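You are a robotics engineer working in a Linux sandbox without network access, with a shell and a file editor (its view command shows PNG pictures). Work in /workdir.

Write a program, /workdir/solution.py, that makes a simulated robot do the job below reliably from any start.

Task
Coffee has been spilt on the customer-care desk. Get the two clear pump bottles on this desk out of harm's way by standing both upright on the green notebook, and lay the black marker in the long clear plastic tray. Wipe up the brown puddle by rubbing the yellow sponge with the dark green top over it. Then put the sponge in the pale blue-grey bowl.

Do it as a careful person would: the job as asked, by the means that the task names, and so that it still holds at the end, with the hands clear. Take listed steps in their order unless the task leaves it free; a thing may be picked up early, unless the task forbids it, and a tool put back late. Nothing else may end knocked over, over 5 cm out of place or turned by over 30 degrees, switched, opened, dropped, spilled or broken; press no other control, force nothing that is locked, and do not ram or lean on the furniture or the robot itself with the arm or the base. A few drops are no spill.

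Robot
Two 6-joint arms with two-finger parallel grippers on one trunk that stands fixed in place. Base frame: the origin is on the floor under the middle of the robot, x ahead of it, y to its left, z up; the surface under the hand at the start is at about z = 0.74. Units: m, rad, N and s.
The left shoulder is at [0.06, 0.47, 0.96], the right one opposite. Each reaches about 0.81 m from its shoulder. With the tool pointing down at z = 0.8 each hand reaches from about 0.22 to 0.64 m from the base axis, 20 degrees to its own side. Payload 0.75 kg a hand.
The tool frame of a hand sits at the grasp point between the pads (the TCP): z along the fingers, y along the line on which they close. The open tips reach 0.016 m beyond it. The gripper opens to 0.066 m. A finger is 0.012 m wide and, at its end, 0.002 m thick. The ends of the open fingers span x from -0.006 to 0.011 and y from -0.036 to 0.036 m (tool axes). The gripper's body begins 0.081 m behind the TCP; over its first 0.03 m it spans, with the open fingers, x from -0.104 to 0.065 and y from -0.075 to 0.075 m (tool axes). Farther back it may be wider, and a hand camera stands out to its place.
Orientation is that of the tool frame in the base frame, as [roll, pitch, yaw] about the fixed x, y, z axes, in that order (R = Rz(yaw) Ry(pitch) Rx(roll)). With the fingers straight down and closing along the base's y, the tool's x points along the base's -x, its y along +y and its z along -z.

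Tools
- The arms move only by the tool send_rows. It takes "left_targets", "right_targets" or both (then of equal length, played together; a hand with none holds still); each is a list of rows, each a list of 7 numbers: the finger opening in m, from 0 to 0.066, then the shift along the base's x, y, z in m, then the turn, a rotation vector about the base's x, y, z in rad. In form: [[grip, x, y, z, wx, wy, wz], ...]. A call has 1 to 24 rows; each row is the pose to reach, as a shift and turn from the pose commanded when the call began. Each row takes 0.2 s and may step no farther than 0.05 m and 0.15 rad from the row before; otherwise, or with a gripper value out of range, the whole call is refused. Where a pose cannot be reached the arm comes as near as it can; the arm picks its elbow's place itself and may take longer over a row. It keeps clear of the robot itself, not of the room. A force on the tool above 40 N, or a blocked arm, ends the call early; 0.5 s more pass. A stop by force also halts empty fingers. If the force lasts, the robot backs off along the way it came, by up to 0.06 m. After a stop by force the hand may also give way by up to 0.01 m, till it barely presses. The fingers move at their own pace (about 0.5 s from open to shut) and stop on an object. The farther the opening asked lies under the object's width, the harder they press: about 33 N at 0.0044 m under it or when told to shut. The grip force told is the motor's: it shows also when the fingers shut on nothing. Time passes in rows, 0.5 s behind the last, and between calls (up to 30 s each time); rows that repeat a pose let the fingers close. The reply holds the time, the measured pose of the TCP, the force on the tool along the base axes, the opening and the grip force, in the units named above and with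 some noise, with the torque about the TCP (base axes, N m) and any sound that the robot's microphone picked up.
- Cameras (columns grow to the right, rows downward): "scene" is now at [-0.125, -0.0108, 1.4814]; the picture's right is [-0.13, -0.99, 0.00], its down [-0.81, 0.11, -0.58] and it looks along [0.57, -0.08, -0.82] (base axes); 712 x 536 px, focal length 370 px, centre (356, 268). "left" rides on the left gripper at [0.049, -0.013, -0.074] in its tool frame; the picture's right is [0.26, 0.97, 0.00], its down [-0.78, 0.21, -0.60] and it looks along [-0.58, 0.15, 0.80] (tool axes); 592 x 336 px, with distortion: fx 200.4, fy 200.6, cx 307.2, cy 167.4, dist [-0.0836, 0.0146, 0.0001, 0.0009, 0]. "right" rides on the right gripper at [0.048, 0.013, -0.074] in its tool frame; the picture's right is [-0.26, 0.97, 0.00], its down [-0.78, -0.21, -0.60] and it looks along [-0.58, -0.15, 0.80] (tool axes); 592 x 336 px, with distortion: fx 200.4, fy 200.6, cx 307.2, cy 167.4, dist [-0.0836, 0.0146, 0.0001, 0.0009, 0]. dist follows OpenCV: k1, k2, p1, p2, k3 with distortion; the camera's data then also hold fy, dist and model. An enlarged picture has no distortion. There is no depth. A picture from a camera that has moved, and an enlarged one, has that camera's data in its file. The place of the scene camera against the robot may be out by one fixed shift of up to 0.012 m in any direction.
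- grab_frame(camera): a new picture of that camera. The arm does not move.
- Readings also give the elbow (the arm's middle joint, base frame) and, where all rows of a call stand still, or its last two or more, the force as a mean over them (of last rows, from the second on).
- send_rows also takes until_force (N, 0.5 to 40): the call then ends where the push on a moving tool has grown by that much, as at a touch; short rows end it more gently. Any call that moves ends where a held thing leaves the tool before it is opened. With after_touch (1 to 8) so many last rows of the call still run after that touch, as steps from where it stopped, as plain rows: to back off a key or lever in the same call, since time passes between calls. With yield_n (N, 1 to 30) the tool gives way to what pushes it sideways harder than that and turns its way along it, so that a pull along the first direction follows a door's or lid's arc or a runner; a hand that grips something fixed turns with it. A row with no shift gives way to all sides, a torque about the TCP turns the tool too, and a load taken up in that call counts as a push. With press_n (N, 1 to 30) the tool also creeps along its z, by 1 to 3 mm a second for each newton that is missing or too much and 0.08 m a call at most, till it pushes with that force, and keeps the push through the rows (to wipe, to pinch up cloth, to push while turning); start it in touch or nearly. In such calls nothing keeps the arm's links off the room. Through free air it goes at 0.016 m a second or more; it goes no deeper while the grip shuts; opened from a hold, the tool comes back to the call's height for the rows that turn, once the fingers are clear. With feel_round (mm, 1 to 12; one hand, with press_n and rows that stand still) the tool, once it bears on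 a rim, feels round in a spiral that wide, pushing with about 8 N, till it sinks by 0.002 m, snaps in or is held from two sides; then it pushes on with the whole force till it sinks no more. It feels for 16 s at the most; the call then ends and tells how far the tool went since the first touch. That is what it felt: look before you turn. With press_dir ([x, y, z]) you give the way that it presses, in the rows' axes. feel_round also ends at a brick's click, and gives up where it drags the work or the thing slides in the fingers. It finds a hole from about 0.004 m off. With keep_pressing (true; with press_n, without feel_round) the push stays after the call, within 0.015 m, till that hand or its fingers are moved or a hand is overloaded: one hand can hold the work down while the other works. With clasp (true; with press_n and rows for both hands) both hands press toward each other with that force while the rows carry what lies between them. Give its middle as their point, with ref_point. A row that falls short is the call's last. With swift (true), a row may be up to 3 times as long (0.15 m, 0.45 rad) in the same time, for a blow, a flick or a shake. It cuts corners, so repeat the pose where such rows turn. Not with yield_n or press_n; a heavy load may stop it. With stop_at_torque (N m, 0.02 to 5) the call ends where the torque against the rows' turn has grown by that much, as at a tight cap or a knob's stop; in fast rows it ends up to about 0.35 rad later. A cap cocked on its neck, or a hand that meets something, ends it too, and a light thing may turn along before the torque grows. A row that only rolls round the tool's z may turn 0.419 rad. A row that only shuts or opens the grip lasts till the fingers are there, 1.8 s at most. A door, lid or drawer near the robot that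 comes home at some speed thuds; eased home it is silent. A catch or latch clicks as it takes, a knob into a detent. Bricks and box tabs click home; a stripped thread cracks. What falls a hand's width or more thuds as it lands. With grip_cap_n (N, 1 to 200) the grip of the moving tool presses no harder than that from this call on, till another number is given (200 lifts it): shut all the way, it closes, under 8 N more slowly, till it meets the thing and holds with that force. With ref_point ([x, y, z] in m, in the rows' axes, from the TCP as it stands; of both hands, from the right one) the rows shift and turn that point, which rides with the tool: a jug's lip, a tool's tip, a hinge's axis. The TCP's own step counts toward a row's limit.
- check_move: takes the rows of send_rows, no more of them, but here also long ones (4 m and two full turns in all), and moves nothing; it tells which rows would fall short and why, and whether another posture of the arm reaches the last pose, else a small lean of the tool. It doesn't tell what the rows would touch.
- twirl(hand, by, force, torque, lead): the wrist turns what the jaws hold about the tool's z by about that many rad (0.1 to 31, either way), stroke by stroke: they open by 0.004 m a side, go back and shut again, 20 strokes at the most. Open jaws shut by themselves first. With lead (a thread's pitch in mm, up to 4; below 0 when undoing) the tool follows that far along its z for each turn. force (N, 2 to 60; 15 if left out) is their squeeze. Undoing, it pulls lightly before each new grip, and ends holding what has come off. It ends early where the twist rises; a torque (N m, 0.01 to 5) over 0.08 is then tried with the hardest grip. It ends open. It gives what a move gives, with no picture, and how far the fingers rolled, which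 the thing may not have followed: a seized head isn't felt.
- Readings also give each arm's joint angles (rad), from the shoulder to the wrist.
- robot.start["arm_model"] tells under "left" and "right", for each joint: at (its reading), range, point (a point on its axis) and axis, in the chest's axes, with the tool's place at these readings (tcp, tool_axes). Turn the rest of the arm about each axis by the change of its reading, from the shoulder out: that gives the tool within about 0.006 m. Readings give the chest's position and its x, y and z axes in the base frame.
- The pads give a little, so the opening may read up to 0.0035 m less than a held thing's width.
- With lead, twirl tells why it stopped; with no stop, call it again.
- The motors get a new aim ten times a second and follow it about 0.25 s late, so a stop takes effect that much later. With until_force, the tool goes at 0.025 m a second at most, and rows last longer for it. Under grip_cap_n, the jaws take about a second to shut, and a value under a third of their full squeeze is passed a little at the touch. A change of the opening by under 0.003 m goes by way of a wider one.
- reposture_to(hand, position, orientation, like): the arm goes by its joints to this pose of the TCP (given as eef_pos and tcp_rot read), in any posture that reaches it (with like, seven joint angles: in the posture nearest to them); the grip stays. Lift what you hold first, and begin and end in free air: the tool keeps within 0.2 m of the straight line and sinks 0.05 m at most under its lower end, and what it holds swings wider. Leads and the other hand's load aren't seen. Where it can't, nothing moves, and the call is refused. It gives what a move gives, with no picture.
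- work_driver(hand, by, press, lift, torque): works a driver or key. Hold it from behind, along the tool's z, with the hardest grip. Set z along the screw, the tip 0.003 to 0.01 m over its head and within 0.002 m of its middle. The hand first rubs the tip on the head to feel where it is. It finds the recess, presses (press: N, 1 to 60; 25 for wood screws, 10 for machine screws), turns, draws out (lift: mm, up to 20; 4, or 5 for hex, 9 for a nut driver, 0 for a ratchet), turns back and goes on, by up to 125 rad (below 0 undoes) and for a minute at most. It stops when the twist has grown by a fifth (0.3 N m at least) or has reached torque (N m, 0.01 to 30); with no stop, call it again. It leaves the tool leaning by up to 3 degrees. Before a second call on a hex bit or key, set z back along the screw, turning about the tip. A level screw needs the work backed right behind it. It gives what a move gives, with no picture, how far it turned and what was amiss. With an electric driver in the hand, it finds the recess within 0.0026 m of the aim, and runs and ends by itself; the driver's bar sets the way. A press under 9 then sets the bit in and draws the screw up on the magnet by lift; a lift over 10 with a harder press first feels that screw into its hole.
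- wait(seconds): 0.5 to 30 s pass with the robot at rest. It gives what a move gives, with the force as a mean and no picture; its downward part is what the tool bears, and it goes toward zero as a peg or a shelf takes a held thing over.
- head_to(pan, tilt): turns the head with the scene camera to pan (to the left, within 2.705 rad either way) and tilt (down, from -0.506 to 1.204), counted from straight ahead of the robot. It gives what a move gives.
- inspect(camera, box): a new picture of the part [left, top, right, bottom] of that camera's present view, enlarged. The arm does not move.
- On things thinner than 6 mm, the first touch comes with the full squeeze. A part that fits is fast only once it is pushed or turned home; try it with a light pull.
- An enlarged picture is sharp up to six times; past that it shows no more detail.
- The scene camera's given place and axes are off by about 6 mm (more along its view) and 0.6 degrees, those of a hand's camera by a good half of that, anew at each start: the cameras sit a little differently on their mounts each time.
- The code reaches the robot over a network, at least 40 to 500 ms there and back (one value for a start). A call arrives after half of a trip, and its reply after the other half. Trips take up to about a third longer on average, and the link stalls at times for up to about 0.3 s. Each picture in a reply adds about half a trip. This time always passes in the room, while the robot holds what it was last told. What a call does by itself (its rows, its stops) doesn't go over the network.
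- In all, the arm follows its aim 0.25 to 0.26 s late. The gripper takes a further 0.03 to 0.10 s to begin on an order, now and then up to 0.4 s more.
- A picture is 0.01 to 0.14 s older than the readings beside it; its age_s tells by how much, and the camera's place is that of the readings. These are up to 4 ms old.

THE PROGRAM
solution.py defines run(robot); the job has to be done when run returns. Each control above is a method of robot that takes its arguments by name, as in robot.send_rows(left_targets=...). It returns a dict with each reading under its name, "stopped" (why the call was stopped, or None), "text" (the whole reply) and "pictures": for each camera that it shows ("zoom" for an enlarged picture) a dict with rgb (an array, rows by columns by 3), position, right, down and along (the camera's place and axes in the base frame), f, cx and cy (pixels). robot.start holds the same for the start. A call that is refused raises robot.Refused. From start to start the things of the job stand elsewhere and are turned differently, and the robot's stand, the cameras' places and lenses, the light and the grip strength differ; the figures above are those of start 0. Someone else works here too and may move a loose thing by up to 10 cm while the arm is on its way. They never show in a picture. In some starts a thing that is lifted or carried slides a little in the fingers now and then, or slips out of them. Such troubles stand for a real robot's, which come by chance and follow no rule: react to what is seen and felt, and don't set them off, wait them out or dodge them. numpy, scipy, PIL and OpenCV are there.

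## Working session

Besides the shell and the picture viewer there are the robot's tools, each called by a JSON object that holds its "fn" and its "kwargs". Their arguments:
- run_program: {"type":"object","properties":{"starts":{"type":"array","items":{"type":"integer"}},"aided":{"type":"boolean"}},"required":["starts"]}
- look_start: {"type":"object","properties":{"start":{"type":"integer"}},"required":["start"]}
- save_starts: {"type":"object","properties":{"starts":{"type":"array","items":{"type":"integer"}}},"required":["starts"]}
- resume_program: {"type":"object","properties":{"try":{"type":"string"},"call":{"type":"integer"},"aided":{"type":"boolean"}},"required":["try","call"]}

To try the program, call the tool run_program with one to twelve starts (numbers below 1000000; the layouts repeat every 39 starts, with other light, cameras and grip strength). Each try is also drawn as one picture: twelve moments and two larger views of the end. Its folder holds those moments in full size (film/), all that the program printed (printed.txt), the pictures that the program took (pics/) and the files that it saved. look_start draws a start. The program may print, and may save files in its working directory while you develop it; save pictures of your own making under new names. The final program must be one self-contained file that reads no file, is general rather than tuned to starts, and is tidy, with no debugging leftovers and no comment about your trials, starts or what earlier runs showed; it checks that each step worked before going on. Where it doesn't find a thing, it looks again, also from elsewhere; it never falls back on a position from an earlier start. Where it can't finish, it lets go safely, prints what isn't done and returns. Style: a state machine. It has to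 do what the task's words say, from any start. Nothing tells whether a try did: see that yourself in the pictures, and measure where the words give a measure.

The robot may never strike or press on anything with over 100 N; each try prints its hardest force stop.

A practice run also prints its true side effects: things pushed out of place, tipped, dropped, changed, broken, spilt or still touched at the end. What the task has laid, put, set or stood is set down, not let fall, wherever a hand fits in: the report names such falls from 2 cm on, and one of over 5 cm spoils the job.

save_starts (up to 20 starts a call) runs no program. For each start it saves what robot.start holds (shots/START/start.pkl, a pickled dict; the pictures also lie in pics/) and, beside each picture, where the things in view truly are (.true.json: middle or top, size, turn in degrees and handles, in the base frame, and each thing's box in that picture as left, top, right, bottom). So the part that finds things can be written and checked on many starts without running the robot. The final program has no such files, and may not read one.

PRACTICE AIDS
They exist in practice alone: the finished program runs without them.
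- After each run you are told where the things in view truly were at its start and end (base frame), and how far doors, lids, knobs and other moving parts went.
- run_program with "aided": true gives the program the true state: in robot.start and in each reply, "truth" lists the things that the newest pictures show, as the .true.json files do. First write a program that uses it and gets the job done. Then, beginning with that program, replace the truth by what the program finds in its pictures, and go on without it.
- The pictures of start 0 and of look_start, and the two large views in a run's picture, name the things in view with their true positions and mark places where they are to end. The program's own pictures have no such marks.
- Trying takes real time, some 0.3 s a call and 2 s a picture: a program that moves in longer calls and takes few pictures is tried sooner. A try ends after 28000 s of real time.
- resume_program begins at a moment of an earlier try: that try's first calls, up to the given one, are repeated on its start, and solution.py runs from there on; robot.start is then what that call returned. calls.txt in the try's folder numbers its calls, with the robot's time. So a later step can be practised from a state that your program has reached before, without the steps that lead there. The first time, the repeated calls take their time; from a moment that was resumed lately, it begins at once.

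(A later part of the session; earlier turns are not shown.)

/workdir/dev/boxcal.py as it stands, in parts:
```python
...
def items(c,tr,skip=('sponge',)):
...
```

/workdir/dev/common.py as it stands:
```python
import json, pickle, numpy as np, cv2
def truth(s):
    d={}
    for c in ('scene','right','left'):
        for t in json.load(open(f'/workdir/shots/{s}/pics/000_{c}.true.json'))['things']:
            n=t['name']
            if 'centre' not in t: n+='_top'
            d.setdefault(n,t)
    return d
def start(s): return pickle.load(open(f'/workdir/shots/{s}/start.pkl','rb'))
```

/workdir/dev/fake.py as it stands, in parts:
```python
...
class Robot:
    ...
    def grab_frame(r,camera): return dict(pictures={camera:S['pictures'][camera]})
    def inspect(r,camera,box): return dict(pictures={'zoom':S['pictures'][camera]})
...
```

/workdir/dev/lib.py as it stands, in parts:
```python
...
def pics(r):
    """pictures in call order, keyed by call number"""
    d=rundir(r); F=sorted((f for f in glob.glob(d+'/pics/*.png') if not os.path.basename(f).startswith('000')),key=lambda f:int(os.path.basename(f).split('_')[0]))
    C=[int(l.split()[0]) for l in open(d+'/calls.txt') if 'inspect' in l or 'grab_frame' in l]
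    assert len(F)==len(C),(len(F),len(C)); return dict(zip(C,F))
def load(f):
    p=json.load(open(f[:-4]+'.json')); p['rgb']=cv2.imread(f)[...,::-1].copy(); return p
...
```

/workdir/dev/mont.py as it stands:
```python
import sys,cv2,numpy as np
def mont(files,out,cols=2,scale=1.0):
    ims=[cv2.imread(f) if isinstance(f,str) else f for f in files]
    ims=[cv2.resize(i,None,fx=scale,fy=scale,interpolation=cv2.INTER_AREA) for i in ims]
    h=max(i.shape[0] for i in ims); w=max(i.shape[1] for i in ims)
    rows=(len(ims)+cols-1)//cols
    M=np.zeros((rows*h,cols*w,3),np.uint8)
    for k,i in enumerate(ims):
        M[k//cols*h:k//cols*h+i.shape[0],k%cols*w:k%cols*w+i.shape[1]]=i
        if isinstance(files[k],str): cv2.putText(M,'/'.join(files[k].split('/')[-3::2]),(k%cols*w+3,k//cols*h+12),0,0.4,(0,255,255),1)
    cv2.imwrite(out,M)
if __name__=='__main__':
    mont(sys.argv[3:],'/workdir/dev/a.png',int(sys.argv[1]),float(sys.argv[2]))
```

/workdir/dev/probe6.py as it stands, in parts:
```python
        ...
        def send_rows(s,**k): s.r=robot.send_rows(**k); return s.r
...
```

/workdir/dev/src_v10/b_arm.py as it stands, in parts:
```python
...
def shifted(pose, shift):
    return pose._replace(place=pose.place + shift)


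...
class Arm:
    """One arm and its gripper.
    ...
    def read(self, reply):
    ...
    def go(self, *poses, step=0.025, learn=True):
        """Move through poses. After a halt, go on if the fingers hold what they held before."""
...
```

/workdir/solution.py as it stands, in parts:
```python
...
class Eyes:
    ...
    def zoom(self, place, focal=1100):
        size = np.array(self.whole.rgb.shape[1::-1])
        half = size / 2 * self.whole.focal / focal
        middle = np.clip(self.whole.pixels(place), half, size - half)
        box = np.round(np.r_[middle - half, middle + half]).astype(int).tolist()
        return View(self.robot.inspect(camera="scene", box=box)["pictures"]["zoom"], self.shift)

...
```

View /workdir/dev/b.png

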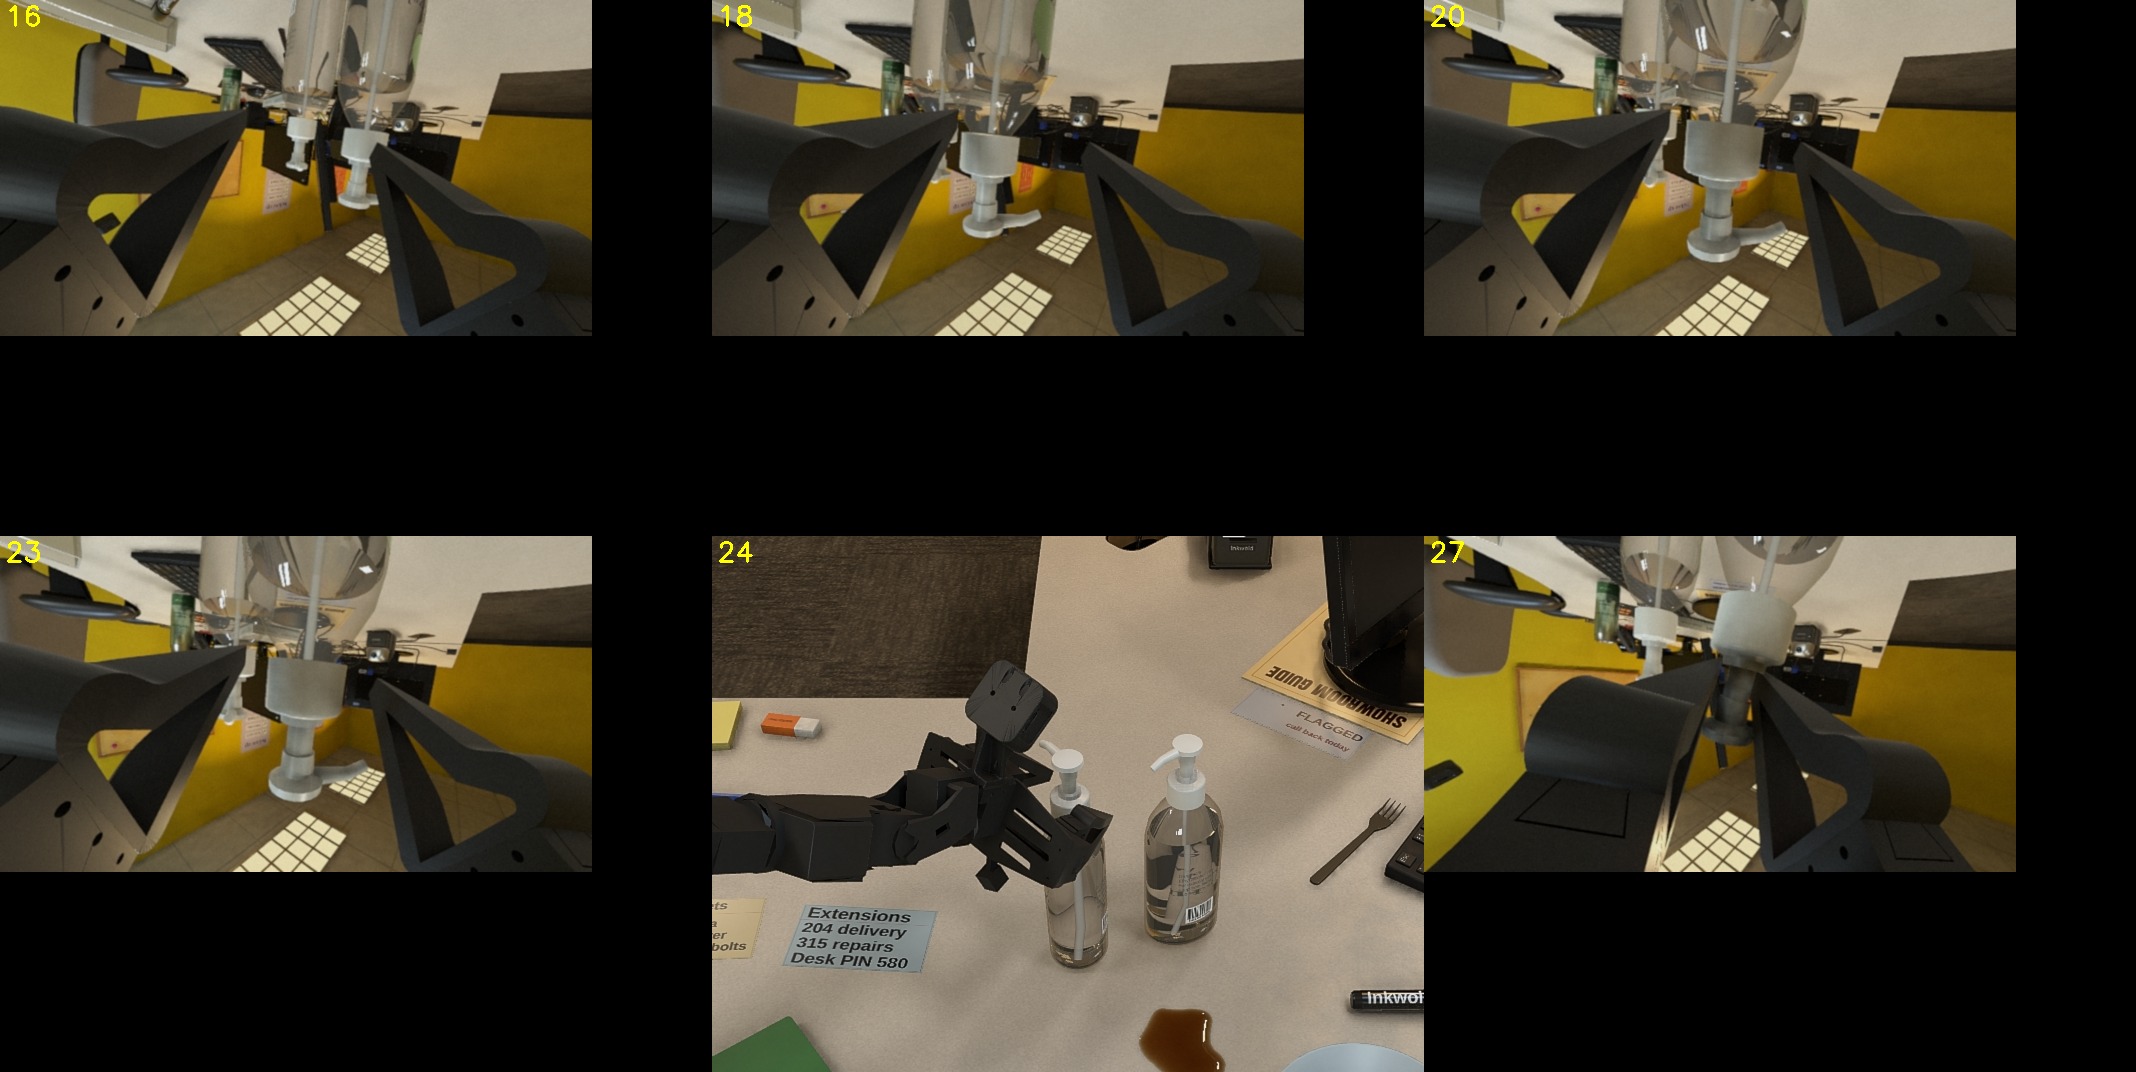

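View /workdir/runs/062_start1068/film/04_104s.png

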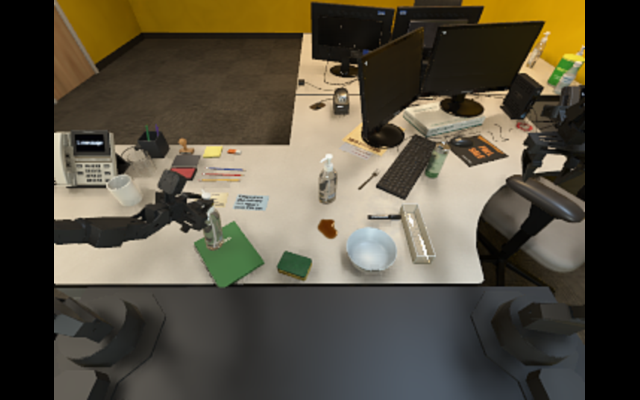

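View /workdir/runs/062_start1068/pics/059_zoom.png

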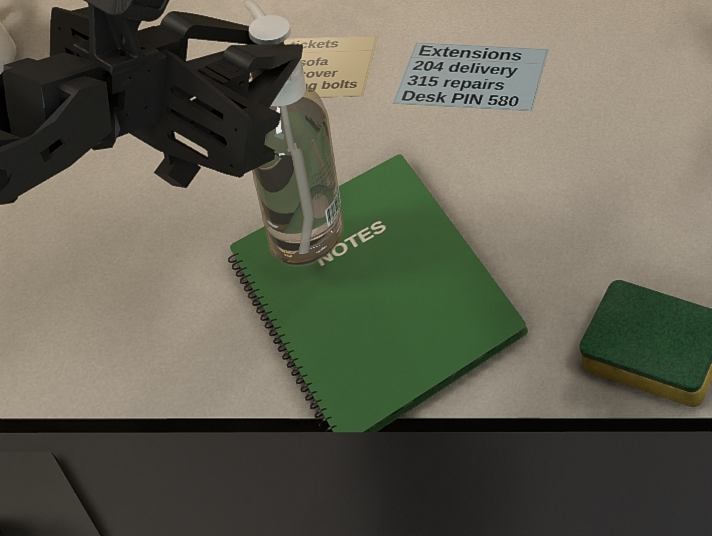

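```bash
cd /workdir/dev; cp /workdir/solution.py solution_062.py; rm -rf src_v11; cp -r src src_v11; cat final.sh; cat build.sh; cat spy.py | head -60
cat src/a_head.py src/b_arm.py > /workdir/solution.py
cat >> /workdir/solution.py <<'EOF'

def run(robot):
    arm = Arm(robot, "left")
    def shot(tag):
        print(tag, arm.place.round(4), arm.gap, arm.squeeze)
        robot.inspect(camera="scene", box=[130, 230, 330, 380])
        robot.grab_frame(camera="left")
    shot("before")
    r = robot.send_rows(left_targets=[[0.066, 0, 0, 0, 0, 0, 0]] * 2, grip_cap_n=200)
    print(r["text"][-400:])
    arm.read(r)
    shot("open")
    for k in range(3):
        arm.go(shifted(arm.pose, -0.02 * arm.axes[:, 2]), step=0.012, learn=False)
        shot("back")
EOF
sed -n 420,500p src/f_job.py; grep -n "PUMP" src/c_see.py src/e_plan.py src/d_eyes.py
```

```text
cd /workdir/dev; cat src/*.py > ../solution.py; python -m py_compile ../solution.py; rm -rf ../__pycache__
cd /workdir/dev; cat src/*.py spy.py > ../solution.py; python -m py_compile ../solution.py; rm -rf ../__pycache__


# ---- development harness
import pickle, time, traceback
np.set_printoptions(precision=4,suppress=True,linewidth=200)
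WALL=Counter(); CNT=Counter(); LOG=[]; OUT=open('out.txt','w',buffering=1); SPY=None
NAMES={'bottle':['front sanitizer bottle pump','back sanitizer bottle pump'],'notebook':['notebook'],'sponge':['sponge'],'marker':['marker'],'tray':['acrylic pen tray'],'bowl':['plastic bowl']}
def say(*a): print(SPY.n,*a,file=OUT)
class Spy:
    def __init__(s,r): s.r=r; s.start=r.start; s.Refused=r.Refused; s.T={}; s.n=0; s.last=r.start; s.note(r.start); s.state=''
    def note(s,x):
        for t in x.get('truth',[]):
            if 'centre' in t:
                o=s.T.get(t['name'])
                k=[k for k in('bottle','marker','sponge','notebook','bowl','tray') if t['name'].endswith(k)]
                if o and k and np.linalg.norm(np.subtract(o['centre'],t['centre']))>.008 and s.state not in dict(bottle='carry_bottle stand_bottle',marker='lay_marker',sponge='wipe stow_sponge shed_sponge fetch_sponge lift_sponge').get(k[0],'').split(): print(s.n,'MOVED',t['name'],o['centre'],t['centre'],t.get('tilt'),file=OUT)
                s.T[t['name']]=t
        if 'left_eef_pos' in x: s.last=x
    def __getattr__(s,n):
        def f(**k):
            t=time.time(); x=getattr(s.r,n)(**k); s.n+=1; s.note(x); WALL[s.state,n]+=time.time()-t; CNT[s.state,n]+=1
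            if n in('inspect','grab_frame'): s.pic='%03d:%s'%(s.n,list(x['pictures'])[0])
            if n=='send_rows':
                for l in x['text'].split('\n'):
                    if 'so far' not in l and any(w in l.lower() for w in('sound','heard','thud','short','stop')): say('TEXT',l[:200])
            return x
        return f
def trues(th): return [np.array(SPY.T[n]['handles'][0])-UP*.048 if th is PUMP else np.array(SPY.T[n]['centre']) for n in NAMES[th.name] if n in SPY.T]
def _note(view,thing,centre,reach,kind,F):
    tr=trues(thing)
    LOG.append(dict(pic=view.pic,eye=view.eye,thing=thing.name,centre=centre,reach=reach,kind=kind,T=dict(SPY.T),state=SPY.state,fits=[tuple(f) for f in F]))
    if SPY.state!='survey' and 'zoom' not in view.pic: say(' see',view.pic,thing.name,*_fits(thing,F))
def _fits(thing,F):
    tr=trues(thing)
    return ['%.2f'%f.score for f in F[:3]]+([F[0].place,'h%.0f'%np.degrees(F[0].heading),'tilt%.1f'%np.degrees(np.arccos(min(1,F[0].axes[2,2])))] if F else [])+([np.round(1000*min((F[0].place-t for t in tr),key=np.linalg.norm))] if F and tr else [])
_search,_close,_vinit=search,close_up,View.__init__
def search(*a): F=_search(*a); _note(*a,'search',F); return F
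def close_up(*a): f=_close(*a); _note(*a[:4],'close',[f] if f else []); return f
def _vi(s,*a): _vinit(s,*a); s.pic=SPY.pic
View.__init__=_vi
def _wrap(cls,name,fmt):
    g=getattr(cls,name)
    def f(s,*a,**k):
        r=g(s,*a,**k); say(*fmt(s,a,r)); return r
    f.__name__=name; setattr(cls,name,f)
_wrap(Arm,'go',lambda s,a,r:('  go',s.side[0],a[-1].place,'p%.0f s%.0f'%(np.degrees(a[-1].pitch),np.degrees(a[-1].swing)),'n%d'%len(a),'err',np.round((s.place-a[-1].place)*1000,1),'F',SPY.last[s.side+'_ft_force'],'gap',s.gap,s.squeeze))
_wrap(Eyes,'find',lambda s,a,r:(' find',a[0].name,r,*_fits(a[0],s.known.get(a[0].name,[]))))
_wrap(Arm,'jaws',lambda s,a,r:(' jaws',a[0],'gap',s.gap,s.squeeze))
_wrap(Arm,'lower',lambda s,a,r:(' lower',r,s.place))
_wrap(Eyes,'agree',lambda s,a,r:(' shift',s.shift))
_wrap(Eyes,'stains',lambda s,a,r:(LOG.append(dict(pic=SPY.pic,thing='stains',wet=a[0],shift=s.shift)) or ' stains',SPY.pic,len(r)))
_uns=unswept
def unswept(*a): r=_uns(*a); say(' unswept',len(r),len(a[2])); return r
_pud=puddle_in
def puddle_in(*a): r=_pud(*a); say(' puddle',a[0].pic,None if r is None else (len(r),r.mean(0))); return r
_wrap(Eyes,'moved',lambda s,a,r:(' moved',a[0].name,r,*_fits(a[0],s.known[a[0].name])))
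_wrap(Job,'watch_bottle',lambda s,a,r:(' sag %.4f'%s.sag,s.arm.gap))
_fo=Arm.follow
def _follow(s,path,learn):
    d=dict(thing='move',pic='0:x',n=SPY.n,side=s.side,start=s.inverse(s.pose),path=np.array(path),learn=learn,learnt=s.learnt.copy(),leads=s.leads(path[-1]),load=s.load,state=SPY.state,adrift=s.adrift); MOV.append(d)
        self.check_grip(SPONGE, (0.015, 0.035))
        arm.go(shifted(grip, UP * 0.005), shifted(stand, UP * 0.005), stand, step=0.008)
        arm.jaws(OPEN)
        arm.go(shifted(stand, UP * 0.006), shifted(beyond, UP * 0.006), step=0.005)
        return self.survey

    def wipe(self):
        """Press the sponge on the desk and rub it to and fro over all that is wet.

        What stands in the way is spared at first, and nudged a little more in each further pass.
        """
        arm, desk = self.arm, self.grasp.place[2]
        wet = self.stains + self.eyes.shift if self.wipes else self.wet
        _, pose = best_facing(arm, self.grasp.pitch, self.over_puddle())
        middle = arm.facing(at(self.wet.mean(0), desk), pose.pitch, arm.heading(pose))
        strokes = plan_strokes(arm, middle, wet, self.obstacles(SPONGE), 0.004 - 0.007 * self.wipes)
        self.travel(shifted(strokes[0], UP * 0.025), SPONGE)
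        arm.lower(shifted(strokes[0], UP * 0.012), desk - 0.018, give=0.003)
        self.check_grip(SPONGE)
        press = UP * (arm.place[2] - 0.005 - desk)
        arm.go(*[shifted(pose, press) for pose in strokes], step=0.01, learn=False)
        arm.go(shifted(arm.pose, UP * 0.025), step=0.01, learn=False)
        self.check_grip(SPONGE)
        self.unswept = unswept(arm, strokes, wet) - self.eyes.shift
        self.wipes += 1
        return self.stow_sponge

    def stow_sponge(self):
        """Take the sponge over the bowl and, if the desk is clean, set it down inside."""
        desk = self.grasp.place[2]
        pose = self.bring(SPONGE, BOWL, self.over_bowl)
        if self.needs_wiping():
            return self.wipe
        self.goal = STOWING
        self.arm.lower(pose._replace(place=at(pose.place, desk + 0.02)), desk - 0.012, give=0.003)
        self.eyes[SPONGE] = self.eyes[BOWL]
        return self.shed_sponge

    def shed_sponge(self):
        """Rock the open fingers off the sponge; while it clings, put it back, squeeze it and try again."""
        arm, low = self.arm, self.arm.pose
        rocking = [shifted(low, UP * 0.006 * k)._replace(roll=0.2 * (-1) ** k) for k in range(1, 8)]
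        above = within_reach(arm, shifted(low, 0.045 * arm.axes[:, 2] / arm.axes[2, 2]))
        self.held, loose = EMPTY, False
        for attempt in range(8):
            if attempt:
                arm.lower(shifted(low, UP * 0.025), low.place[2])
                if arm.place[2] < low.place[2] + 0.012:
                    arm.jaws(SQUEEZED)
                    loose = not arm.gripping
            arm.jaws(OPEN)
            arm.go(*[pose for pose in rocking if pose.place[2] > arm.place[2]], above, step=0.012)
            seen = self.eyes.peer(arm, SPONGE, low.place + UP * 0.02, (0.024, 0.024, 0.024), TUMBLING)
            if loose or (seen and abs(wrap(seen.heading - arm.heading(low), np.pi)) < 0.5
                         and seen.place[2] + 0.032 * abs(seen.axes[2, 1]) < arm.place[2] - TIP - 0.009):
                break
        arm.go(within_reach(arm, shifted(above, UP * 0.035)), step=0.012)
        return self.survey

    # ------------------------------------------------------------ the bowl

    def return_bowl(self):
        """Draw the bowl back to where it stood at first, with the shut fingers inside its rim."""
        self.returns += 1
        bowl, home = (at(place, DESK + BOWL.height)
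                      for place in (self.eyes[BOWL].place, self.bowl_home + self.eyes.shift))
        way = unit(home - bowl)
        pull = Stage([bowl + 0.04 * way, home + 0.065 * way], ANY_WAY, self.obstacles(BOWL, SPONGE), 0.0)
        _, arm, start = plan_grasp(self.arms, [pull])
        self.arm, arm.grip = arm, 0.0
        self.travel(shifted(start, UP * 0.05))
        if not self.eyes.disturbed(BOWL):
            end = arm.facing(pull.places[1], start.pitch, arm.heading(start))
            arm.settle(start, 0.004)
            self.check_place(start)
            arm.go(end, shifted(end, -0.02 * way), shifted(end, UP * 0.05 - 0.02 * way), step=0.006)
        return self.survey


def run(robot):
    Job(robot).run()
src/c_see.py:127:PUMP = Thing("bottle", [drum(0.016, -0.01, 0.01), drum(0.0058, 0.0, 0.035), drum(0.0073, 0.0305, 0.046),
src/c_see.py:137:THINGS = PUMP, NOTEBOOK, MARKER, TRAY, SPONGE, BOWL
src/e_plan.py:132:    return np.vstack([obstacles] + [posts(PUMP, Sighting(place, np.eye(3), 1)) for place in places])
src/d_eyes.py:61:        count, known = 2 if thing is PUMP else 1, self.known[thing.name]
src/d_eyes.py:87:        return thing is NOTEBOOK and any(inset(seen, bottle.place) > 0 for bottle in self.known[PUMP.name])
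```

{"fn": "resume_program", "kwargs": {"try": "062_start1068", "call": 54, "aided": false}}

```text
start 1068: the program ran to its end; ended at 121 s after 14 calls; force stops 0; side effects: sponge was laid on the spill, not wiped over it; picture: runs/063_start1068/film.png
truly, at the start (base frame, m): front sanitizer bottle middle [0.547, 0.059, 0.835], turned 172.0 degrees; notebook middle [0.331, 0.297, 0.746], turned -51.0 degrees; back sanitizer bottle middle [0.576, -0.034, 0.831], turned 124.0 degrees; marker middle [0.48, -0.233, 0.749], turned -180.0 degrees; acrylic pen tray top [0.402, -0.33, 0.743], turned 180.0 degrees; sponge middle [0.281, 0.074, 0.756]; plastic bowl middle [0.322, -0.164, 0.768], turned 88.0 degrees; front sanitizer bottle pump middle [0.55, 0.061, 0.95], slid to -0.0 (shut 0.0, open 0.013); back sanitizer bottle pump middle [0.573, -0.031, 0.942], slid to -0.0 (shut 0.0, open 0.013); extension card middle [0.56, 0.26, 0.74], turned -94.0 degrees; acrylic pen tray middle [0.402, -0.33, 0.764], turned 180.0 degrees; marker cap middle [0.479, -0.281, 0.75], turned -180.0 degrees
truly, at the end (base frame, m): front sanitizer bottle middle [0.381, 0.346, 0.848], turned 158.0 degrees; notebook middle [0.331, 0.297, 0.746], turned -51.0 degrees; back sanitizer bottle middle [0.576, -0.034, 0.831], turned 124.0 degrees; marker middle [0.48, -0.233, 0.749], turned -180.0 degrees; acrylic pen tray top [0.402, -0.33, 0.743], turned 180.0 degrees; sponge middle [0.281, 0.074, 0.756]; plastic bowl middle [0.322, -0.164, 0.768], turned 88.0 degrees; front sanitizer bottle pump middle [0.385, 0.348, 0.963], slid to -0.0 (shut 0.0, open 0.013); extension card middle [0.56, 0.26, 0.74], turned -94.0 degrees; ticket card middle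 [0.57, 0.42, 0.74], turned -87.0 degrees; acrylic pen tray middle [0.402, -0.33, 0.764], turned 180.0 degrees; pencil middle [0.68, 0.408, 0.743], turned 180.0 degrees; marker cap middle [0.479, -0.281, 0.75], turned -180.0 degrees; back sanitizer bottle pump middle [0.573, -0.031, 0.942], slid to -0.0 (shut 0.0, open 0.013)
truly, parts that move: front sanitizer bottle pump slides from 0 (shut) to 13 (open) mm: -0 at the start, -0 to -0 on the way, -0 at the end; back sanitizer bottle pump slides from 0 (shut) to 13 (open) mm: -0 at the start, -0 to -0 on the way, -0 at the end; escape key slides from 0 (shut) to 3 (open) mm: 0 at the start, 0 to 0 on the way, 0 at the end; tick key slides from 0 (shut) to 3 (open) mm: 0 at the start, 0 to 0 on the way, 0 at the end; tab key slides from 0 (shut) to 3 (open) mm: 0 at the start, 0 to 0 on the way, 0 at the end
before [0.3904 0.3334 0.9442] 0.0148 32.9
 -0.09, -0.25]
right_wrist_torque: [0.01, 0.0, 0.04]
right_finger_gap: 0.066
right_gripper_force: 0.1
right_joint angles: [-0.18, -0.278, 0.0, 1.789, -0.002, 1.623, 0.0]
right_elbow: [0.036, -0.4659, 1.2648]
left joints allow a turn about the tool's z of: [2.967, -2.967]
chest position: [0.0001, 0.0, 0.96]
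chest axes: [[1.0, 0.0, 0.0], [0.0, 1.0, 0.0], [0.0, 0.0, 1.0]]
head pan, tilt: [0.0, 0.829]
open [0.3904 0.3334 0.9443] 0.066 0.1
back [0.3736 0.3396 0.9516] 0.066 0.0
back [0.3593 0.3447 0.9611] 0.066 0.0
back [0.3441 0.3515 0.9718] 0.066 0.0
```

```bash
cd /workdir/dev; cp solution_062.py ../solution.py; tail -16 ../runs/063_start1068/calls.txt; ls ../runs/063_start1068/pics | grep png | tr '\n' ' '; python - <<'EOF'
import cv2,glob,numpy as np
z=sorted(glob.glob('/workdir/runs/063_start1068/pics/*zoom.png'))[-5:]
l=sorted(glob.glob('/workdir/runs/063_start1068/pics/*left.png'))[-5:]
Z=[cv2.resize(cv2.imread(f),(480,361)) for f in z[:4]]
L=[cv2.resize(cv2.imread(f)[::-1,::-1][30:330,120:440],(480,450)) for f in l[:4]]
cv2.imwrite('a.png',np.vstack([np.hstack(Z),np.hstack(L)]))
EOF
```

```text
53 106.3 s send_rows
54 108.2 s send_rows
55 108.6 s inspect
56 109.1 s grab_frame
57 110.9 s send_rows
58 111.2 s inspect
59 111.8 s grab_frame
60 114.0 s send_rows
61 114.4 s inspect
62 114.9 s grab_frame
63 117.1 s send_rows
64 117.5 s inspect
65 118.1 s grab_frame
66 120.3 s send_rows
67 120.7 s inspect
68 121.2 s grab_frame
069_zoom.png 070_left.png 073_zoom.png 074_left.png 076_zoom.png 077_left.png 080_zoom.png 081_left.png 083_zoom.png 084_left.png 
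```

View /workdir/dev/a.png

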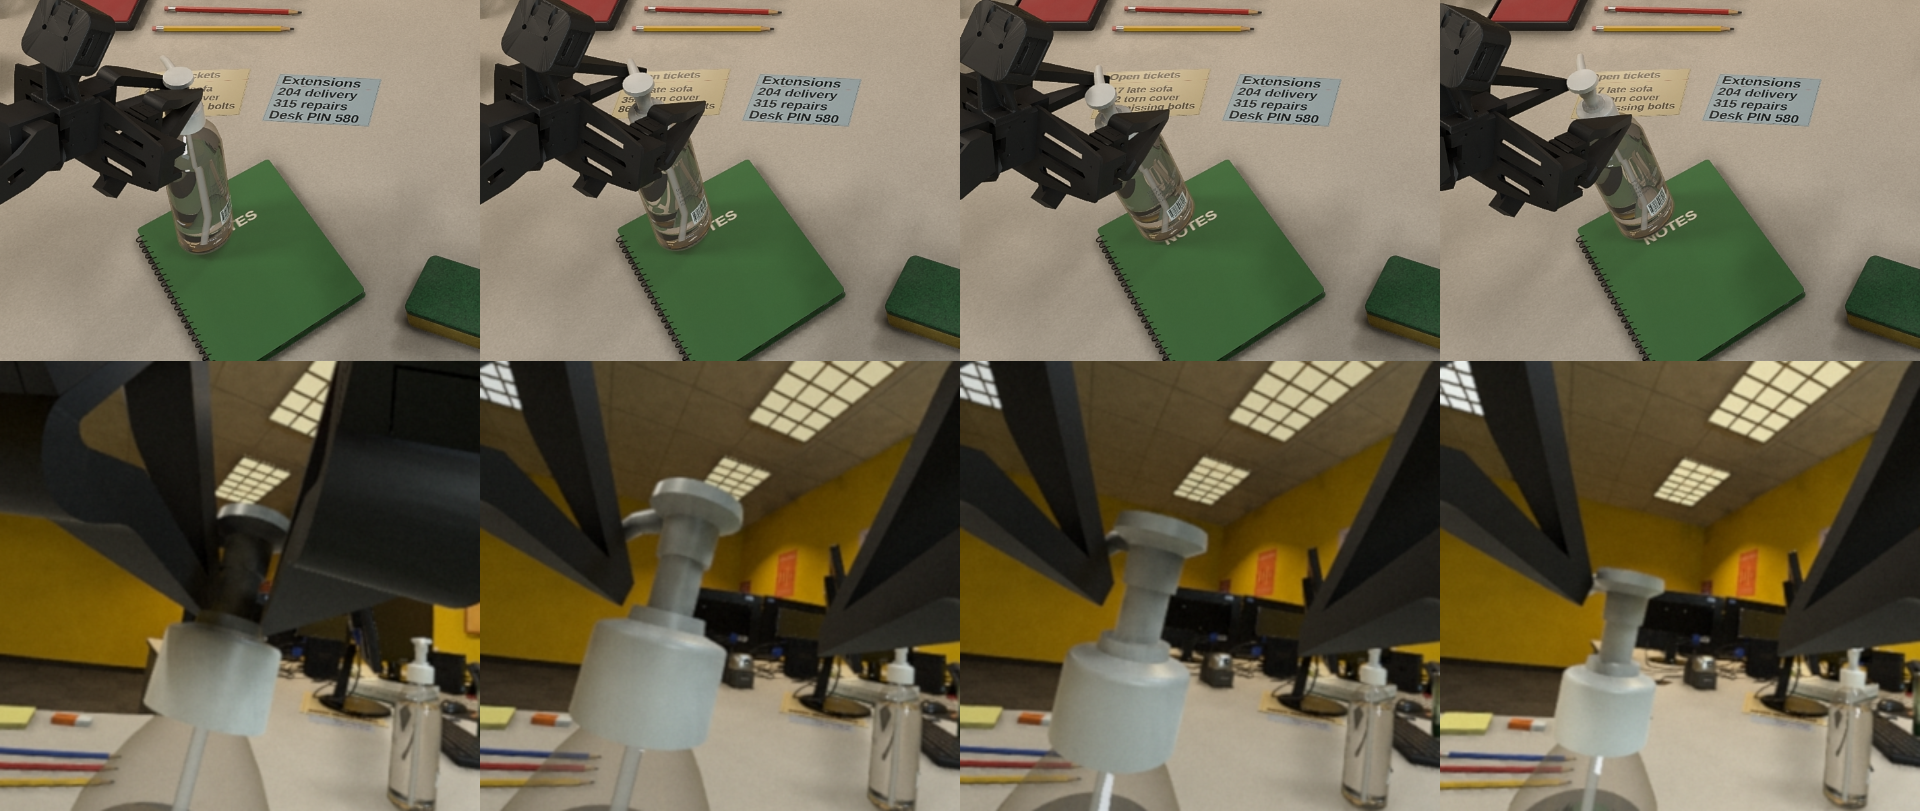

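```bash
cd /workdir/dev; sed -n 1,190p src/e_plan.py
```

```text
# ---------------------------------------------------------------- planning

# Balls (x, y, z, radius) that enclose the hand, in the tool's frame.
FINGER_BALLS = np.array([[0.003, 0.0, 0.012, 0.005], [0.004, 0.004, -0.015, 0.013],
                         [0.004, 0.008, -0.05, 0.022]])
BODY_BALLS = np.array([[0, -0.052, -0.1, 0.03], [0, 0, -0.1, 0.035], [0, 0.052, -0.1, 0.03],
                       [0.046, 0, -0.09, 0.024], [-0.07, 0, -0.115, 0.038],
                       [0, 0, -0.15, 0.04], [0, 0, -0.2, 0.042]])
# Balls that enclose a held thing as low as it may hang, from the TCP: x along the heading, z up.
EMPTY = np.zeros((0, 4))
HELD_BOTTLE = np.array([[0, 0, z, 0.037] for z in (-0.145, -0.08, 0.01)])
HELD_MARKER = np.array([[x, 0, -0.011, 0.012] for x in np.linspace(-0.055, 0.055, 7)])
HELD_SPONGE = np.array([[x, y, -0.03, 0.016] for x in (-0.032, 0, 0.032) for y in (-0.017, 0.017)])
PLATE_EDGE = 0.185                # the robot's own base plate overhangs the desk up to here
PLATE = np.array([[PLATE_EDGE - 50, 0, 0.835, 50]])
FAR = 0.572                       # the farthest that a wrist goes from its shoulder with ease
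LIFT = 0.67                       # the farthest from its shoulder that a hand lifts a bottle with ease


def posts(thing, seen):
    """Upright cylinders (x, y, top, radius) that enclose a thing."""
    length, width, top, radius = {"bottle": (0, 0, 0.975, 0.037), "bowl": (0, 0, 0.796, 0.078),
                                  "tray": (0.17, 0, 0.788, 0.032), "sponge": (0.036, 0, 0.772, 0.034),
                                  "marker": (0.1, 0, 0.762, 0.013),
                                  "notebook": (0.19, 0.135, 0.753, 0.014)}[thing.name]
    xs, ys = (np.linspace(-size / 2, size / 2, int(np.ceil(size / 0.025)) + 1) for size in (length, width))
    return np.array([[*(seen.place + seen.axes @ [x, y, 0])[:2], top, radius] for x in xs for y in ys])


def clearance(arm, poses, obstacles, gap, held=EMPTY):
    """The least distance of the hand, its forearm and its load from the obstacles."""
    fingers = FINGER_BALLS + [0, gap / 2, 0, 0]
    hand, balls = np.vstack([fingers, fingers * [1, -1, 1, 1], BODY_BALLS]), []
    for pose in poses:
        wrist = arm.wrist(pose)
        forearm = arm.shoulder + wrist + np.outer([0.06, 0.12], UP * 0.25 - unit(wrist))
        balls += [np.c_[pose.place + hand[:, :3] @ arm.tool(pose).T, hand[:, 3]],
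                  np.c_[forearm, [0.035, 0.035]],
                  np.c_[pose.place + held[:, :3] @ turn(UP * arm.heading(pose)).T, held[:, 3]]]
    balls = np.vstack(balls)[:, None]
    beside = np.linalg.norm(balls[..., :2] - obstacles[:, :2], axis=2) - obstacles[:, 3]
    above = balls[..., 2] - obstacles[:, 2]
    free = np.where((beside > 0) & (above > 0), np.hypot(beside, above), np.maximum(beside, above))
    return (free - balls[..., 3]).min()


def lack(value, wanted, scale):
    """A cost for having less than is wanted."""
    return (np.maximum(wanted - value, 0) / scale) ** 2


def strain(arm, poses, obstacles, gap, held=EMPTY):
    """How awkward these poses are: near obstacles, the ends of the arm's range or an earlier setback."""
    stretches = [arm.stretch(pose) for pose in poses]
    cost = (lack(clearance(arm, poses, obstacles, gap, held), 0.022, 0.008) + lack(min(stretches), 0.16, 0.025)
            + lack(FAR - max(stretches), 0.025, 0.012) + lack(FAR - max(stretches), -0.008, 0.002))
    if poses[0].swing:
        q = np.array([arm.inverse(pose) for pose in poses])
        play = np.minimum(q - arm.limits[0], arm.limits[1] - q)
        cost += lack(abs(q[:, 4]).min(), arm.BENT, 0.08) + lack(play[:, 3:].min(), 0.3, 0.06)
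    return cost + sum(abs(pose.pitch - poses[0].pitch) < 0.09 and apart(pose.place, poses[0].place) < 0.1
                      for pose in arm.setbacks)


def within_reach(arm, pose):
    while arm.stretch(pose) > 0.585 and apart(pose.place, arm.shoulder) > 0.2:
        pose = shifted(pose, -0.002 * level(bearing(pose.place - arm.shoulder)))
    return pose


def route(arm, goal, obstacles, held):
    """The lowest way to a pose that keeps clear of the obstacles."""
    start = arm.pose

    def raised(pose, height):
        return within_reach(arm, pose._replace(place=at(pose.place, max(pose.place[2], height))))

    def room(poses):
        return clearance(arm, poses, obstacles, arm.gap, held)

    ways = [[raised(start, z), raised(goal, z)] for z in (DESK, 0.8, 0.825, 0.85, 0.9, 1.02)]
    enough = min(0.016, room(ways[3]) - 0.002)
    return max(ways, key=lambda way: min(room([way[0], *lined(way, 0.02)]), enough)) + [goal]


def inset(notebook, place):
    """How far inside the notebook's edge a place lies."""
    return (np.array([0.105, 0.0745]) - abs((place - notebook.place) @ notebook.axes)[..., :2]).min(-1)


def carry_way(arm, start, end, obstacles):
    """The cost and the corners of the best level way for a held bottle."""
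    aside = np.cross(UP, level(bearing(end.place - start.place)))
    options = []
    for detour in (0, 0.06, -0.06, 0.12, -0.12, 0.18, -0.18):
        way = [start, start._replace(place=(start.place + end.place) / 2 + aside * detour), end]
        options.append((strain(arm, lined(way, 0.04), obstacles, 0.032, HELD_BOTTLE) + 8 * abs(detour), way))
        if options[-1][0] < 1:
            break
    return min(options, key=lambda option: option[0])


Haul = namedtuple("Haul", "cost arm pitch source spot")


def plan_haul(grips, source, spot, obstacles):
    """The best of these grips (arm, pitch) for taking a bottle by its collar to a spot.

    Flat fingers are best, as they pass under the spout.
    """
    options = []
    for arm, pitch in grips:
        ends = [Pose(at(source, 0.915), pitch), Pose(at(spot, 0.925), pitch)]
        ends += [shifted(pose, -0.04 * arm.tool(pose)[:, 2]) for pose in ends]
        cost = (strain(arm, ends, obstacles, OPEN) + ((pitch - np.radians(10)) / 0.45) ** 2
                + lack(LIFT, apart(source, arm.shoulder), 0.035))
        options.append(Haul(cost, arm, pitch, source, spot))
    best = min(options, key=lambda haul: haul.cost)
    start, end = (Pose(at(place, 0.935), best.pitch) for place in (source, spot))
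    return best._replace(cost=best.cost + 0.5 * carry_way(best.arm, start, end, obstacles)[0])


def spot_cost(notebook, spots, worked):
    """Bottles belong well inside the notebook and away from where the hand will work."""
    cost = lack(inset(notebook, spots), 0.06, 0.008) + lack(spots[..., 0] - PLATE_EDGE, 0.06, 0.006)
    for place in worked:
        cost = cost + lack(np.linalg.norm((spots - place)[..., :2], axis=-1), 0.17, 0.02)
    return cost


def with_bottles(obstacles, places):
    return np.vstack([obstacles] + [posts(PUMP, Sighting(place, np.eye(3), 1)) for place in places])


def plan_bottles(arms, waiting, standing, notebook, obstacles, worked, grip=None):
    """The next haul, chosen so that the one after it goes well too; grip: of a bottle in hand."""
    grips = [(arm, pitch) for arm in arms for pitch in np.radians([20, 30, 42, 54, 66])]
    now = [grip] if grip else grips
    grid = np.array([[x, y, 0] for x in np.arange(-5, 6) * 0.012 for y in np.arange(-3, 4) * 0.012])
    spots = notebook.place + grid @ notebook.axes.T
    costs = spot_cost(notebook, spots, worked)
    if len(waiting) == 1:
        costs = costs + lack(np.linalg.norm((spots - standing[0])[:, :2], axis=1), 0.1, 0.008)
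        hauls = [(plan_haul(now, waiting[0], spots[k], with_bottles(obstacles, standing)), costs[k])
                 for k in np.argsort(costs)[:16]]
    else:
        pairs = costs + costs[:, None] + lack(np.linalg.norm(spots - spots[:, None], axis=2), 0.1, 0.008)
        hauls = []
        for i, j in zip(*np.unravel_index(np.argsort(pairs, None)[:30], pairs.shape)):
            for first, second in [waiting] if grip else [waiting, waiting[::-1]]:
                later = plan_haul(grips, second, spots[j], with_bottles(obstacles, [spots[i]]))
                hauls.append((plan_haul(now, first, spots[i], with_bottles(obstacles, [second])),
                              pairs[i, j] + min(later.cost, 40)))
    return min(hauls, key=lambda option: option[0].cost + option[1])[0]


# A part of a job with a gripped thing: where the hand has to be, and how it may face there.
Stage = namedtuple("Stage", "places headings obstacles gap held rolls", defaults=[EMPTY, (0.0,)])


def best_facing(arm, pitch, stage):
    """The cost and the pose, at the stage's first place, of the easiest way to face."""
    options = []
    for heading in stage.headings:
        for roll in stage.rolls:
            poses = [arm.facing(place, pitch, heading, roll) for place in stage.places]
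            cost = strain(arm, poses, stage.obstacles, stage.gap, stage.held)
            options.append((cost + 0.2 * abs(poses[0].swing) + 25 * abs(roll), poses[0]))
    return min(options, key=lambda option: option[0])


def plan_grasp(arms, stages):
    """The arm, and its pose in the first stage, that suit all stages best."""
    options = []
    for arm in arms:
        for lean in np.radians([0, 10, 20, 30]):
            plans = [best_facing(arm, DOWN - lean, stage) for stage in stages]
            options.append((sum(cost for cost, _ in plans) + (lean / 0.25) ** 2, arm, plans[0][1]))
    return min(options, key=lambda option: option[0])


def straddle(arm, top, side):
    """A way down over the sponge: the finger on this side goes first and nudges it under the gap."""
    heading, way = arm.heading(top), []
    for aside, height, lean in [(0.007, 0.012, 0.35), (0.007, -0.009, 0.35), (-0.008, -0.009, 0.35),
                                (-0.012, -0.009, 0.0), (-0.012, -0.021, 0.0)]:
        tip = (top.place + side * (OPEN / 2 + aside) * level(heading + np.pi / 2)
               + UP * (height + 0.009 * np.cos(top.pitch)))
        place = tip - arm.tool(top._replace(roll=-side * lean)) @ [0.003, side * OPEN / 2, TIP]
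        way.append(arm.facing(place, top.pitch, heading, -side * lean))
```

```bash
cd /workdir/dev; cat src/d_eyes.py; cat ed.py; cat pv.py
```

```text
# ---------------------------------------------------------------- the cameras

def desk_grid(centre, reach, step):
    """Points on the desk, in a square about the centre."""
    offsets = np.arange(-reach, reach, step)
    return at(centre, DESK) + np.stack(np.meshgrid(offsets, offsets, [0.0]), -1)[:, :, 0]


def puddle_in(view, centre, reach):
    """The desk points under the largest brown patch that has bare desk round it."""
    step = 0.002
    grid = desk_grid(centre, reach, step)
    wet = np.uint8(view.sample(brown(view), grid) > 0.5)
    bare = view.sample(view.rgb.min(2), grid) > 0.45 * view.bright
    count, labels = cv2.connectedComponents(cv2.morphologyEx(wet, cv2.MORPH_CLOSE, np.ones((3, 3))))
    areas = np.bincount(labels.ravel()) * step ** 2
    for label in sorted(range(1, count), key=lambda label: -areas[label]):
        if 0.0012 < areas[label] < 0.015:
            patch = np.uint8(labels == label)
            ring = cv2.dilate(patch, np.ones((11, 11))) > cv2.dilate(patch, np.ones((5, 5)))
            if bare[ring].mean() > 0.65 and cv2.erode(patch, np.ones((11, 11))).any():
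                return grid[patch > 0]
    return None


class Eyes:
    """The cameras. What the head sees is shifted to agree with what a hand saw last."""

    TILES = np.array([[0.48, -0.22, 0.83], [0.48, 0.27, 0.83]])

    def __init__(self, robot):
        self.robot = robot
        self.shift = np.zeros(3)
        self.known = {thing.name: [] for thing in THINGS}
        self.mounts = {}
        self.pan = self.whole = None
        self.sponge_tipped = False

    def __getitem__(self, thing):
        return self.known[thing.name][0]

    def __setitem__(self, thing, seen):
        self.known[thing.name][0] = seen

    def zoom(self, place, focal=1100):
        size = np.array(self.whole.rgb.shape[1::-1])
        half = size / 2 * self.whole.focal / focal
        middle = np.clip(self.whole.pixels(place), half, size - half)
        box = np.round(np.r_[middle - half, middle + half]).astype(int).tolist()
        return View(self.robot.inspect(camera="scene", box=box)["pictures"]["zoom"], self.shift)

    def look(self, pan):
        """Turn the head and take two enlarged views that cover the desk."""
        if pan != self.pan:
            self.robot.head_to(pan=pan, tilt=0.83)
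            self.pan, self.whole = pan, View(self.robot.grab_frame(camera="scene")["pictures"]["scene"])
        return [(self.zoom(tile, 780), tile) for tile in self.TILES @ turn(UP * pan).T]

    def find(self, thing, tiles, least=0.0):
        """Search these views for a thing, first where it was; tell whether it is found."""
        count, known = 2 if thing is PUMP else 1, self.known[thing.name]
        found = distinct(resight(view, thing, seen, 0.02, known) for seen in known for view, _ in tiles)
        found = [seen for seen in found if seen.score > 0.15 * thing.least or self.covered(thing, seen, tiles)]
        if sum(seen.score > 0.75 for seen in found) < count:
            least = max(least, thing.least, *(seen.score + 0.12 for seen in found[count - 1:]))
            found += [fit for view, tile in tiles for fit in search(view, thing, tile, 0.32)
                      if fit.score > least and not self.mistaken(thing, fit)]
        self.known[thing.name] = distinct(found)[:count]
        if thing is SPONGE:
            self.find_tipped_sponge(tiles)
        return len(self.known[thing.name]) == count

    def find_tipped_sponge(self, tiles):
        """Unless the sponge clearly lies flat, look whether it stands on its long edge."""
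        self.sponge_tipped = False
        if all(seen.score < 0.9 for seen in self.known[SPONGE.name]):
            fits = distinct(foam_side(view, fit) for view, tile in tiles
                            for fit in search(view, TIPPED_SPONGE, tile, 0.32))
            if fits and fits[0].score > TIPPED_SPONGE.least:
                self.known[SPONGE.name], self.sponge_tipped = fits[:1], True

    def covered(self, thing, seen, tiles):
        """Bottles may hide the notebook's outline, and in the bowl the sponge may show only its foam."""
        if thing is SPONGE and any(apart(seen.place, bowl.place) < 0.03 for bowl in self.known[BOWL.name]):
            inside = desk_grid(seen.place, 0.045, 0.005) + UP * BOWL.height
            return any((view.sample(yellow(view), inside) > 0.5).mean() > 0.04 for view, _ in tiles)
        return thing is NOTEBOOK and any(inset(seen, bottle.place) > 0 for bottle in self.known[PUMP.name])

    def mistaken(self, thing, seen):
        """A corner of the notebook looks much like the sponge's top."""
        return (thing is SPONGE and seen.score < 0.75
                and any(inset(notebook, seen.place) > 0 for notebook in self.known[NOTEBOOK.name]))

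    def moved(self, thing, which=0, reach=0.125):
        """Look at a thing again; tell how far it has been moved."""
        known = self.known[thing.name]
        before = known[which]
        known[which] = resight(self.zoom(before.place), thing, before, reach, known)
        return apart(known[which].place, before.place)

    def disturbed(self, *things):
        return any(self.moved(thing, which) > 0.015
                   for thing in things for which in range(len(self.known[thing.name])))

    def stains(self, wet):
        """The desk points, at and round a puddle's place, that are still browner than the desk."""
        view, grid = self.zoom(wet.mean(0)), desk_grid(wet.mean(0), 0.1, 0.002)
        tint, warm = (view.sample(cv2.GaussianBlur(view.ratio(0, k), (0, 0), 1.5), grid) for k in (2, 1))
        stained = (KDTree(wet).query(grid)[0] < 0.025) & (tint > 0.15) & (warm > 0.25 * tint)
        return grid[cv2.morphologyEx(np.uint8(stained), cv2.MORPH_OPEN, np.ones((2, 2))) > 0]

    def hand_view(self, arm):
        """A hand camera's view, its mount corrected by where the open fingers show."""
        view = View(self.robot.grab_frame(camera=arm.side)["pictures"][arm.side])
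        score, mount = self.mounts.get(arm.side, (OPEN_FINGERS.least, np.zeros(3)))
        if arm.gap > OPEN - 0.001 and arm.pose.pitch > 1:
            fit = refine(view, dark(view), OPEN_FINGERS, Sighting(arm.place, arm.axes, 0),
                         np.array([0.005, 0.005, 0.005, 0, 0, 0]))
            if fit.score > score:
                mount = (arm.place - fit.place) @ arm.axes
                self.mounts[arm.side] = fit.score, mount
        view.eye = view.eye + arm.axes @ mount
        return view

    def peer(self, arm, thing, place, reach, give=LOOSE):
        return close_up(self.hand_view(arm), thing, place, reach, give)

    def agree(self, thing, by_hand):
        """Shift the head's view of everything so that it sees this thing where the hand does."""
        def miss(seen):
            ray = seen.place - (self.whole.eye + self.shift)
            return by_hand - seen.place - ray * (by_hand[2] - seen.place[2]) / ray[2]

        change = miss(self[thing])
        if np.linalg.norm(change) > 0.012 and self.moved(thing, reach=0.05):
            change = miss(self[thing])
        if np.linalg.norm(self.shift + change) < 0.05:
            self.shift = self.shift + change
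            for known in self.known.values():
                known[:] = [seen._replace(place=seen.place + change) for seen in known]


class Ed:
    def __init__(s,p): s.p='/workdir/dev/'+p; s.s=open(s.p).read()
    def rep(s,a,b):
        assert s.s.count(a)==1,(s.s.count(a),a)
        s.s=s.s.replace(a,b); open(s.p,'w').write(s.s)
    def between(s,a,b,new):
        assert s.s.count(a)==1,(s.s.count(a),a)
        i=s.s.index(a); j=s.s.index(b,i+len(a)) if b else len(s.s)
        s.s=s.s[:i]+new+s.s[j:]; open(s.p,'w').write(s.s)
from lib import *
P=pics(sys.argv[1]); ims=[]
for n in sys.argv[4:]:
    im=cv2.imread(P[int(n)]); cv2.putText(im,n,(5,25),0,.9,(0,255,255),2); ims.append(im)
mont(ims,'a.png',int(sys.argv[2]),float(sys.argv[3]))
```

```bash
cd /workdir/dev; cat lib.py | head -40; cat > t50.py <<'EOF'
from lib import *
import glob,json,os
ims=[]
for d in sorted(glob.glob('/workdir/runs/0[456]*')):
    name=os.path.basename(d)
    if int(name[:3])<int(sys.argv[1]): continue
    try: P=pics(name)
    except Exception as e: continue
    hits=[]
    for n,f in sorted(P.items()):
        if not f.endswith(('left.png','right.png')): continue
        j=json.load(open(f[:-3]+'json'))
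        if j['along'][2]<-0.3: continue
        im=cv2.imread(f)
        if 'right.png' in f: im=np.roll(im[:,::-1],22,1)
        g=im.max(2)
        if np.median(g[150:165,262:280])<75 and np.median(g[200:260,335:350])<75 and np.median(g[220:300,225:250])<75 and np.percentile(g[170:210,130:250],80)<90: hits.append(n)
    if hits:
        groups=np.split(hits,np.where(np.diff(hits)>12)[0]+1)
        for g in groups:
            print(name,g[0],g[-1]); im=cv2.imread(P[g[-1]])[::-1,::-1][40:300,170:400].copy(); cv2.putText(im,name[:3]+name[9:]+' %d'%g[-1],(2,16),0,.55,(0,255,255),2); ims.append(im)
mont(ims,'a.png',7,1.0)
EOF
python t50.py 46
```

```text
import glob,pickle,sys,time
for f in sorted(glob.glob('/workdir/dev/src/*.py')): exec(compile(open(f).read(),f,'exec'))
from common import truth,start
from mont import mont
np.set_printoptions(precision=3,suppress=True,linewidth=200)
NAMES={'bottle':['front sanitizer bottle','back sanitizer bottle'],'notebook':['notebook'],'sponge':['sponge'],'marker':['marker'],'tray':['acrylic pen tray'],'bowl':['plastic bowl']}
def draw(im,v,th,s,col=(255,0,255)):
    p,o=outline(th.parts,(v.eye-s.place)@s.axes,60)
    for u in v.pixels(s.place+p@s.axes.T).T: cv2.circle(im,tuple(int(x) for x in np.round(u)),1,col,-1)
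    cv2.putText(im,'%.2f'%s.score,tuple(int(x) for x in v.pixels(s.place)),0,.45,col,1)
import json,os
TH={t.name:t for t in THINGS}
def rundir(r): return sorted(glob.glob(f'/workdir/runs/{r}*'),key=len)[0]
def pics(r):
    """pictures in call order, keyed by call number"""
    d=rundir(r); F=sorted((f for f in glob.glob(d+'/pics/*.png') if not os.path.basename(f).startswith('000')),key=lambda f:int(os.path.basename(f).split('_')[0]))
    C=[int(l.split()[0]) for l in open(d+'/calls.txt') if 'inspect' in l or 'grab_frame' in l]
    assert len(F)==len(C),(len(F),len(C)); return dict(zip(C,F))
def load(f):
    p=json.load(open(f[:-4]+'.json')); p['rgb']=cv2.imread(f)[...,::-1].copy(); return p
def log(r):
    P=pics(r); L=pickle.load(open(rundir(r)+'/log.pkl','rb'))
    for l in L: l['n']=int(l['pic'].split(':')[0]) if ':' in l['pic'] else int(l['pic'].split('_')[0])-1; l['file']=P[l['n']]
    return L
def view(l):
    v=View(load(l['file']))
    if 'eye' in l: v.eye=l['eye']
    else: v.eye=v.eye+l['shift']
    return v
046_start1015 32 38
046_start1022 26 46
047_start1028 58 94
047_start1031 83 83
047_start1035 33 39
056_start1037 26 28
056_start1039 24 40
056_start1045 89 89
056_start1047 23 23
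056_start1047 67 67
057_start1048 32 38
057_start1048 65 91
057_start1050 67 73
057_start1053 32 40
057_start1055 24 44
060_start1050 67 77
062_start1060 73 73
062_start1061 68 92
062_start1065 85 85
062_start1066 41 41
062_start1066 76 82
062_start1067 25 41
062_start1067 66 94
062_start1068 27 47
```

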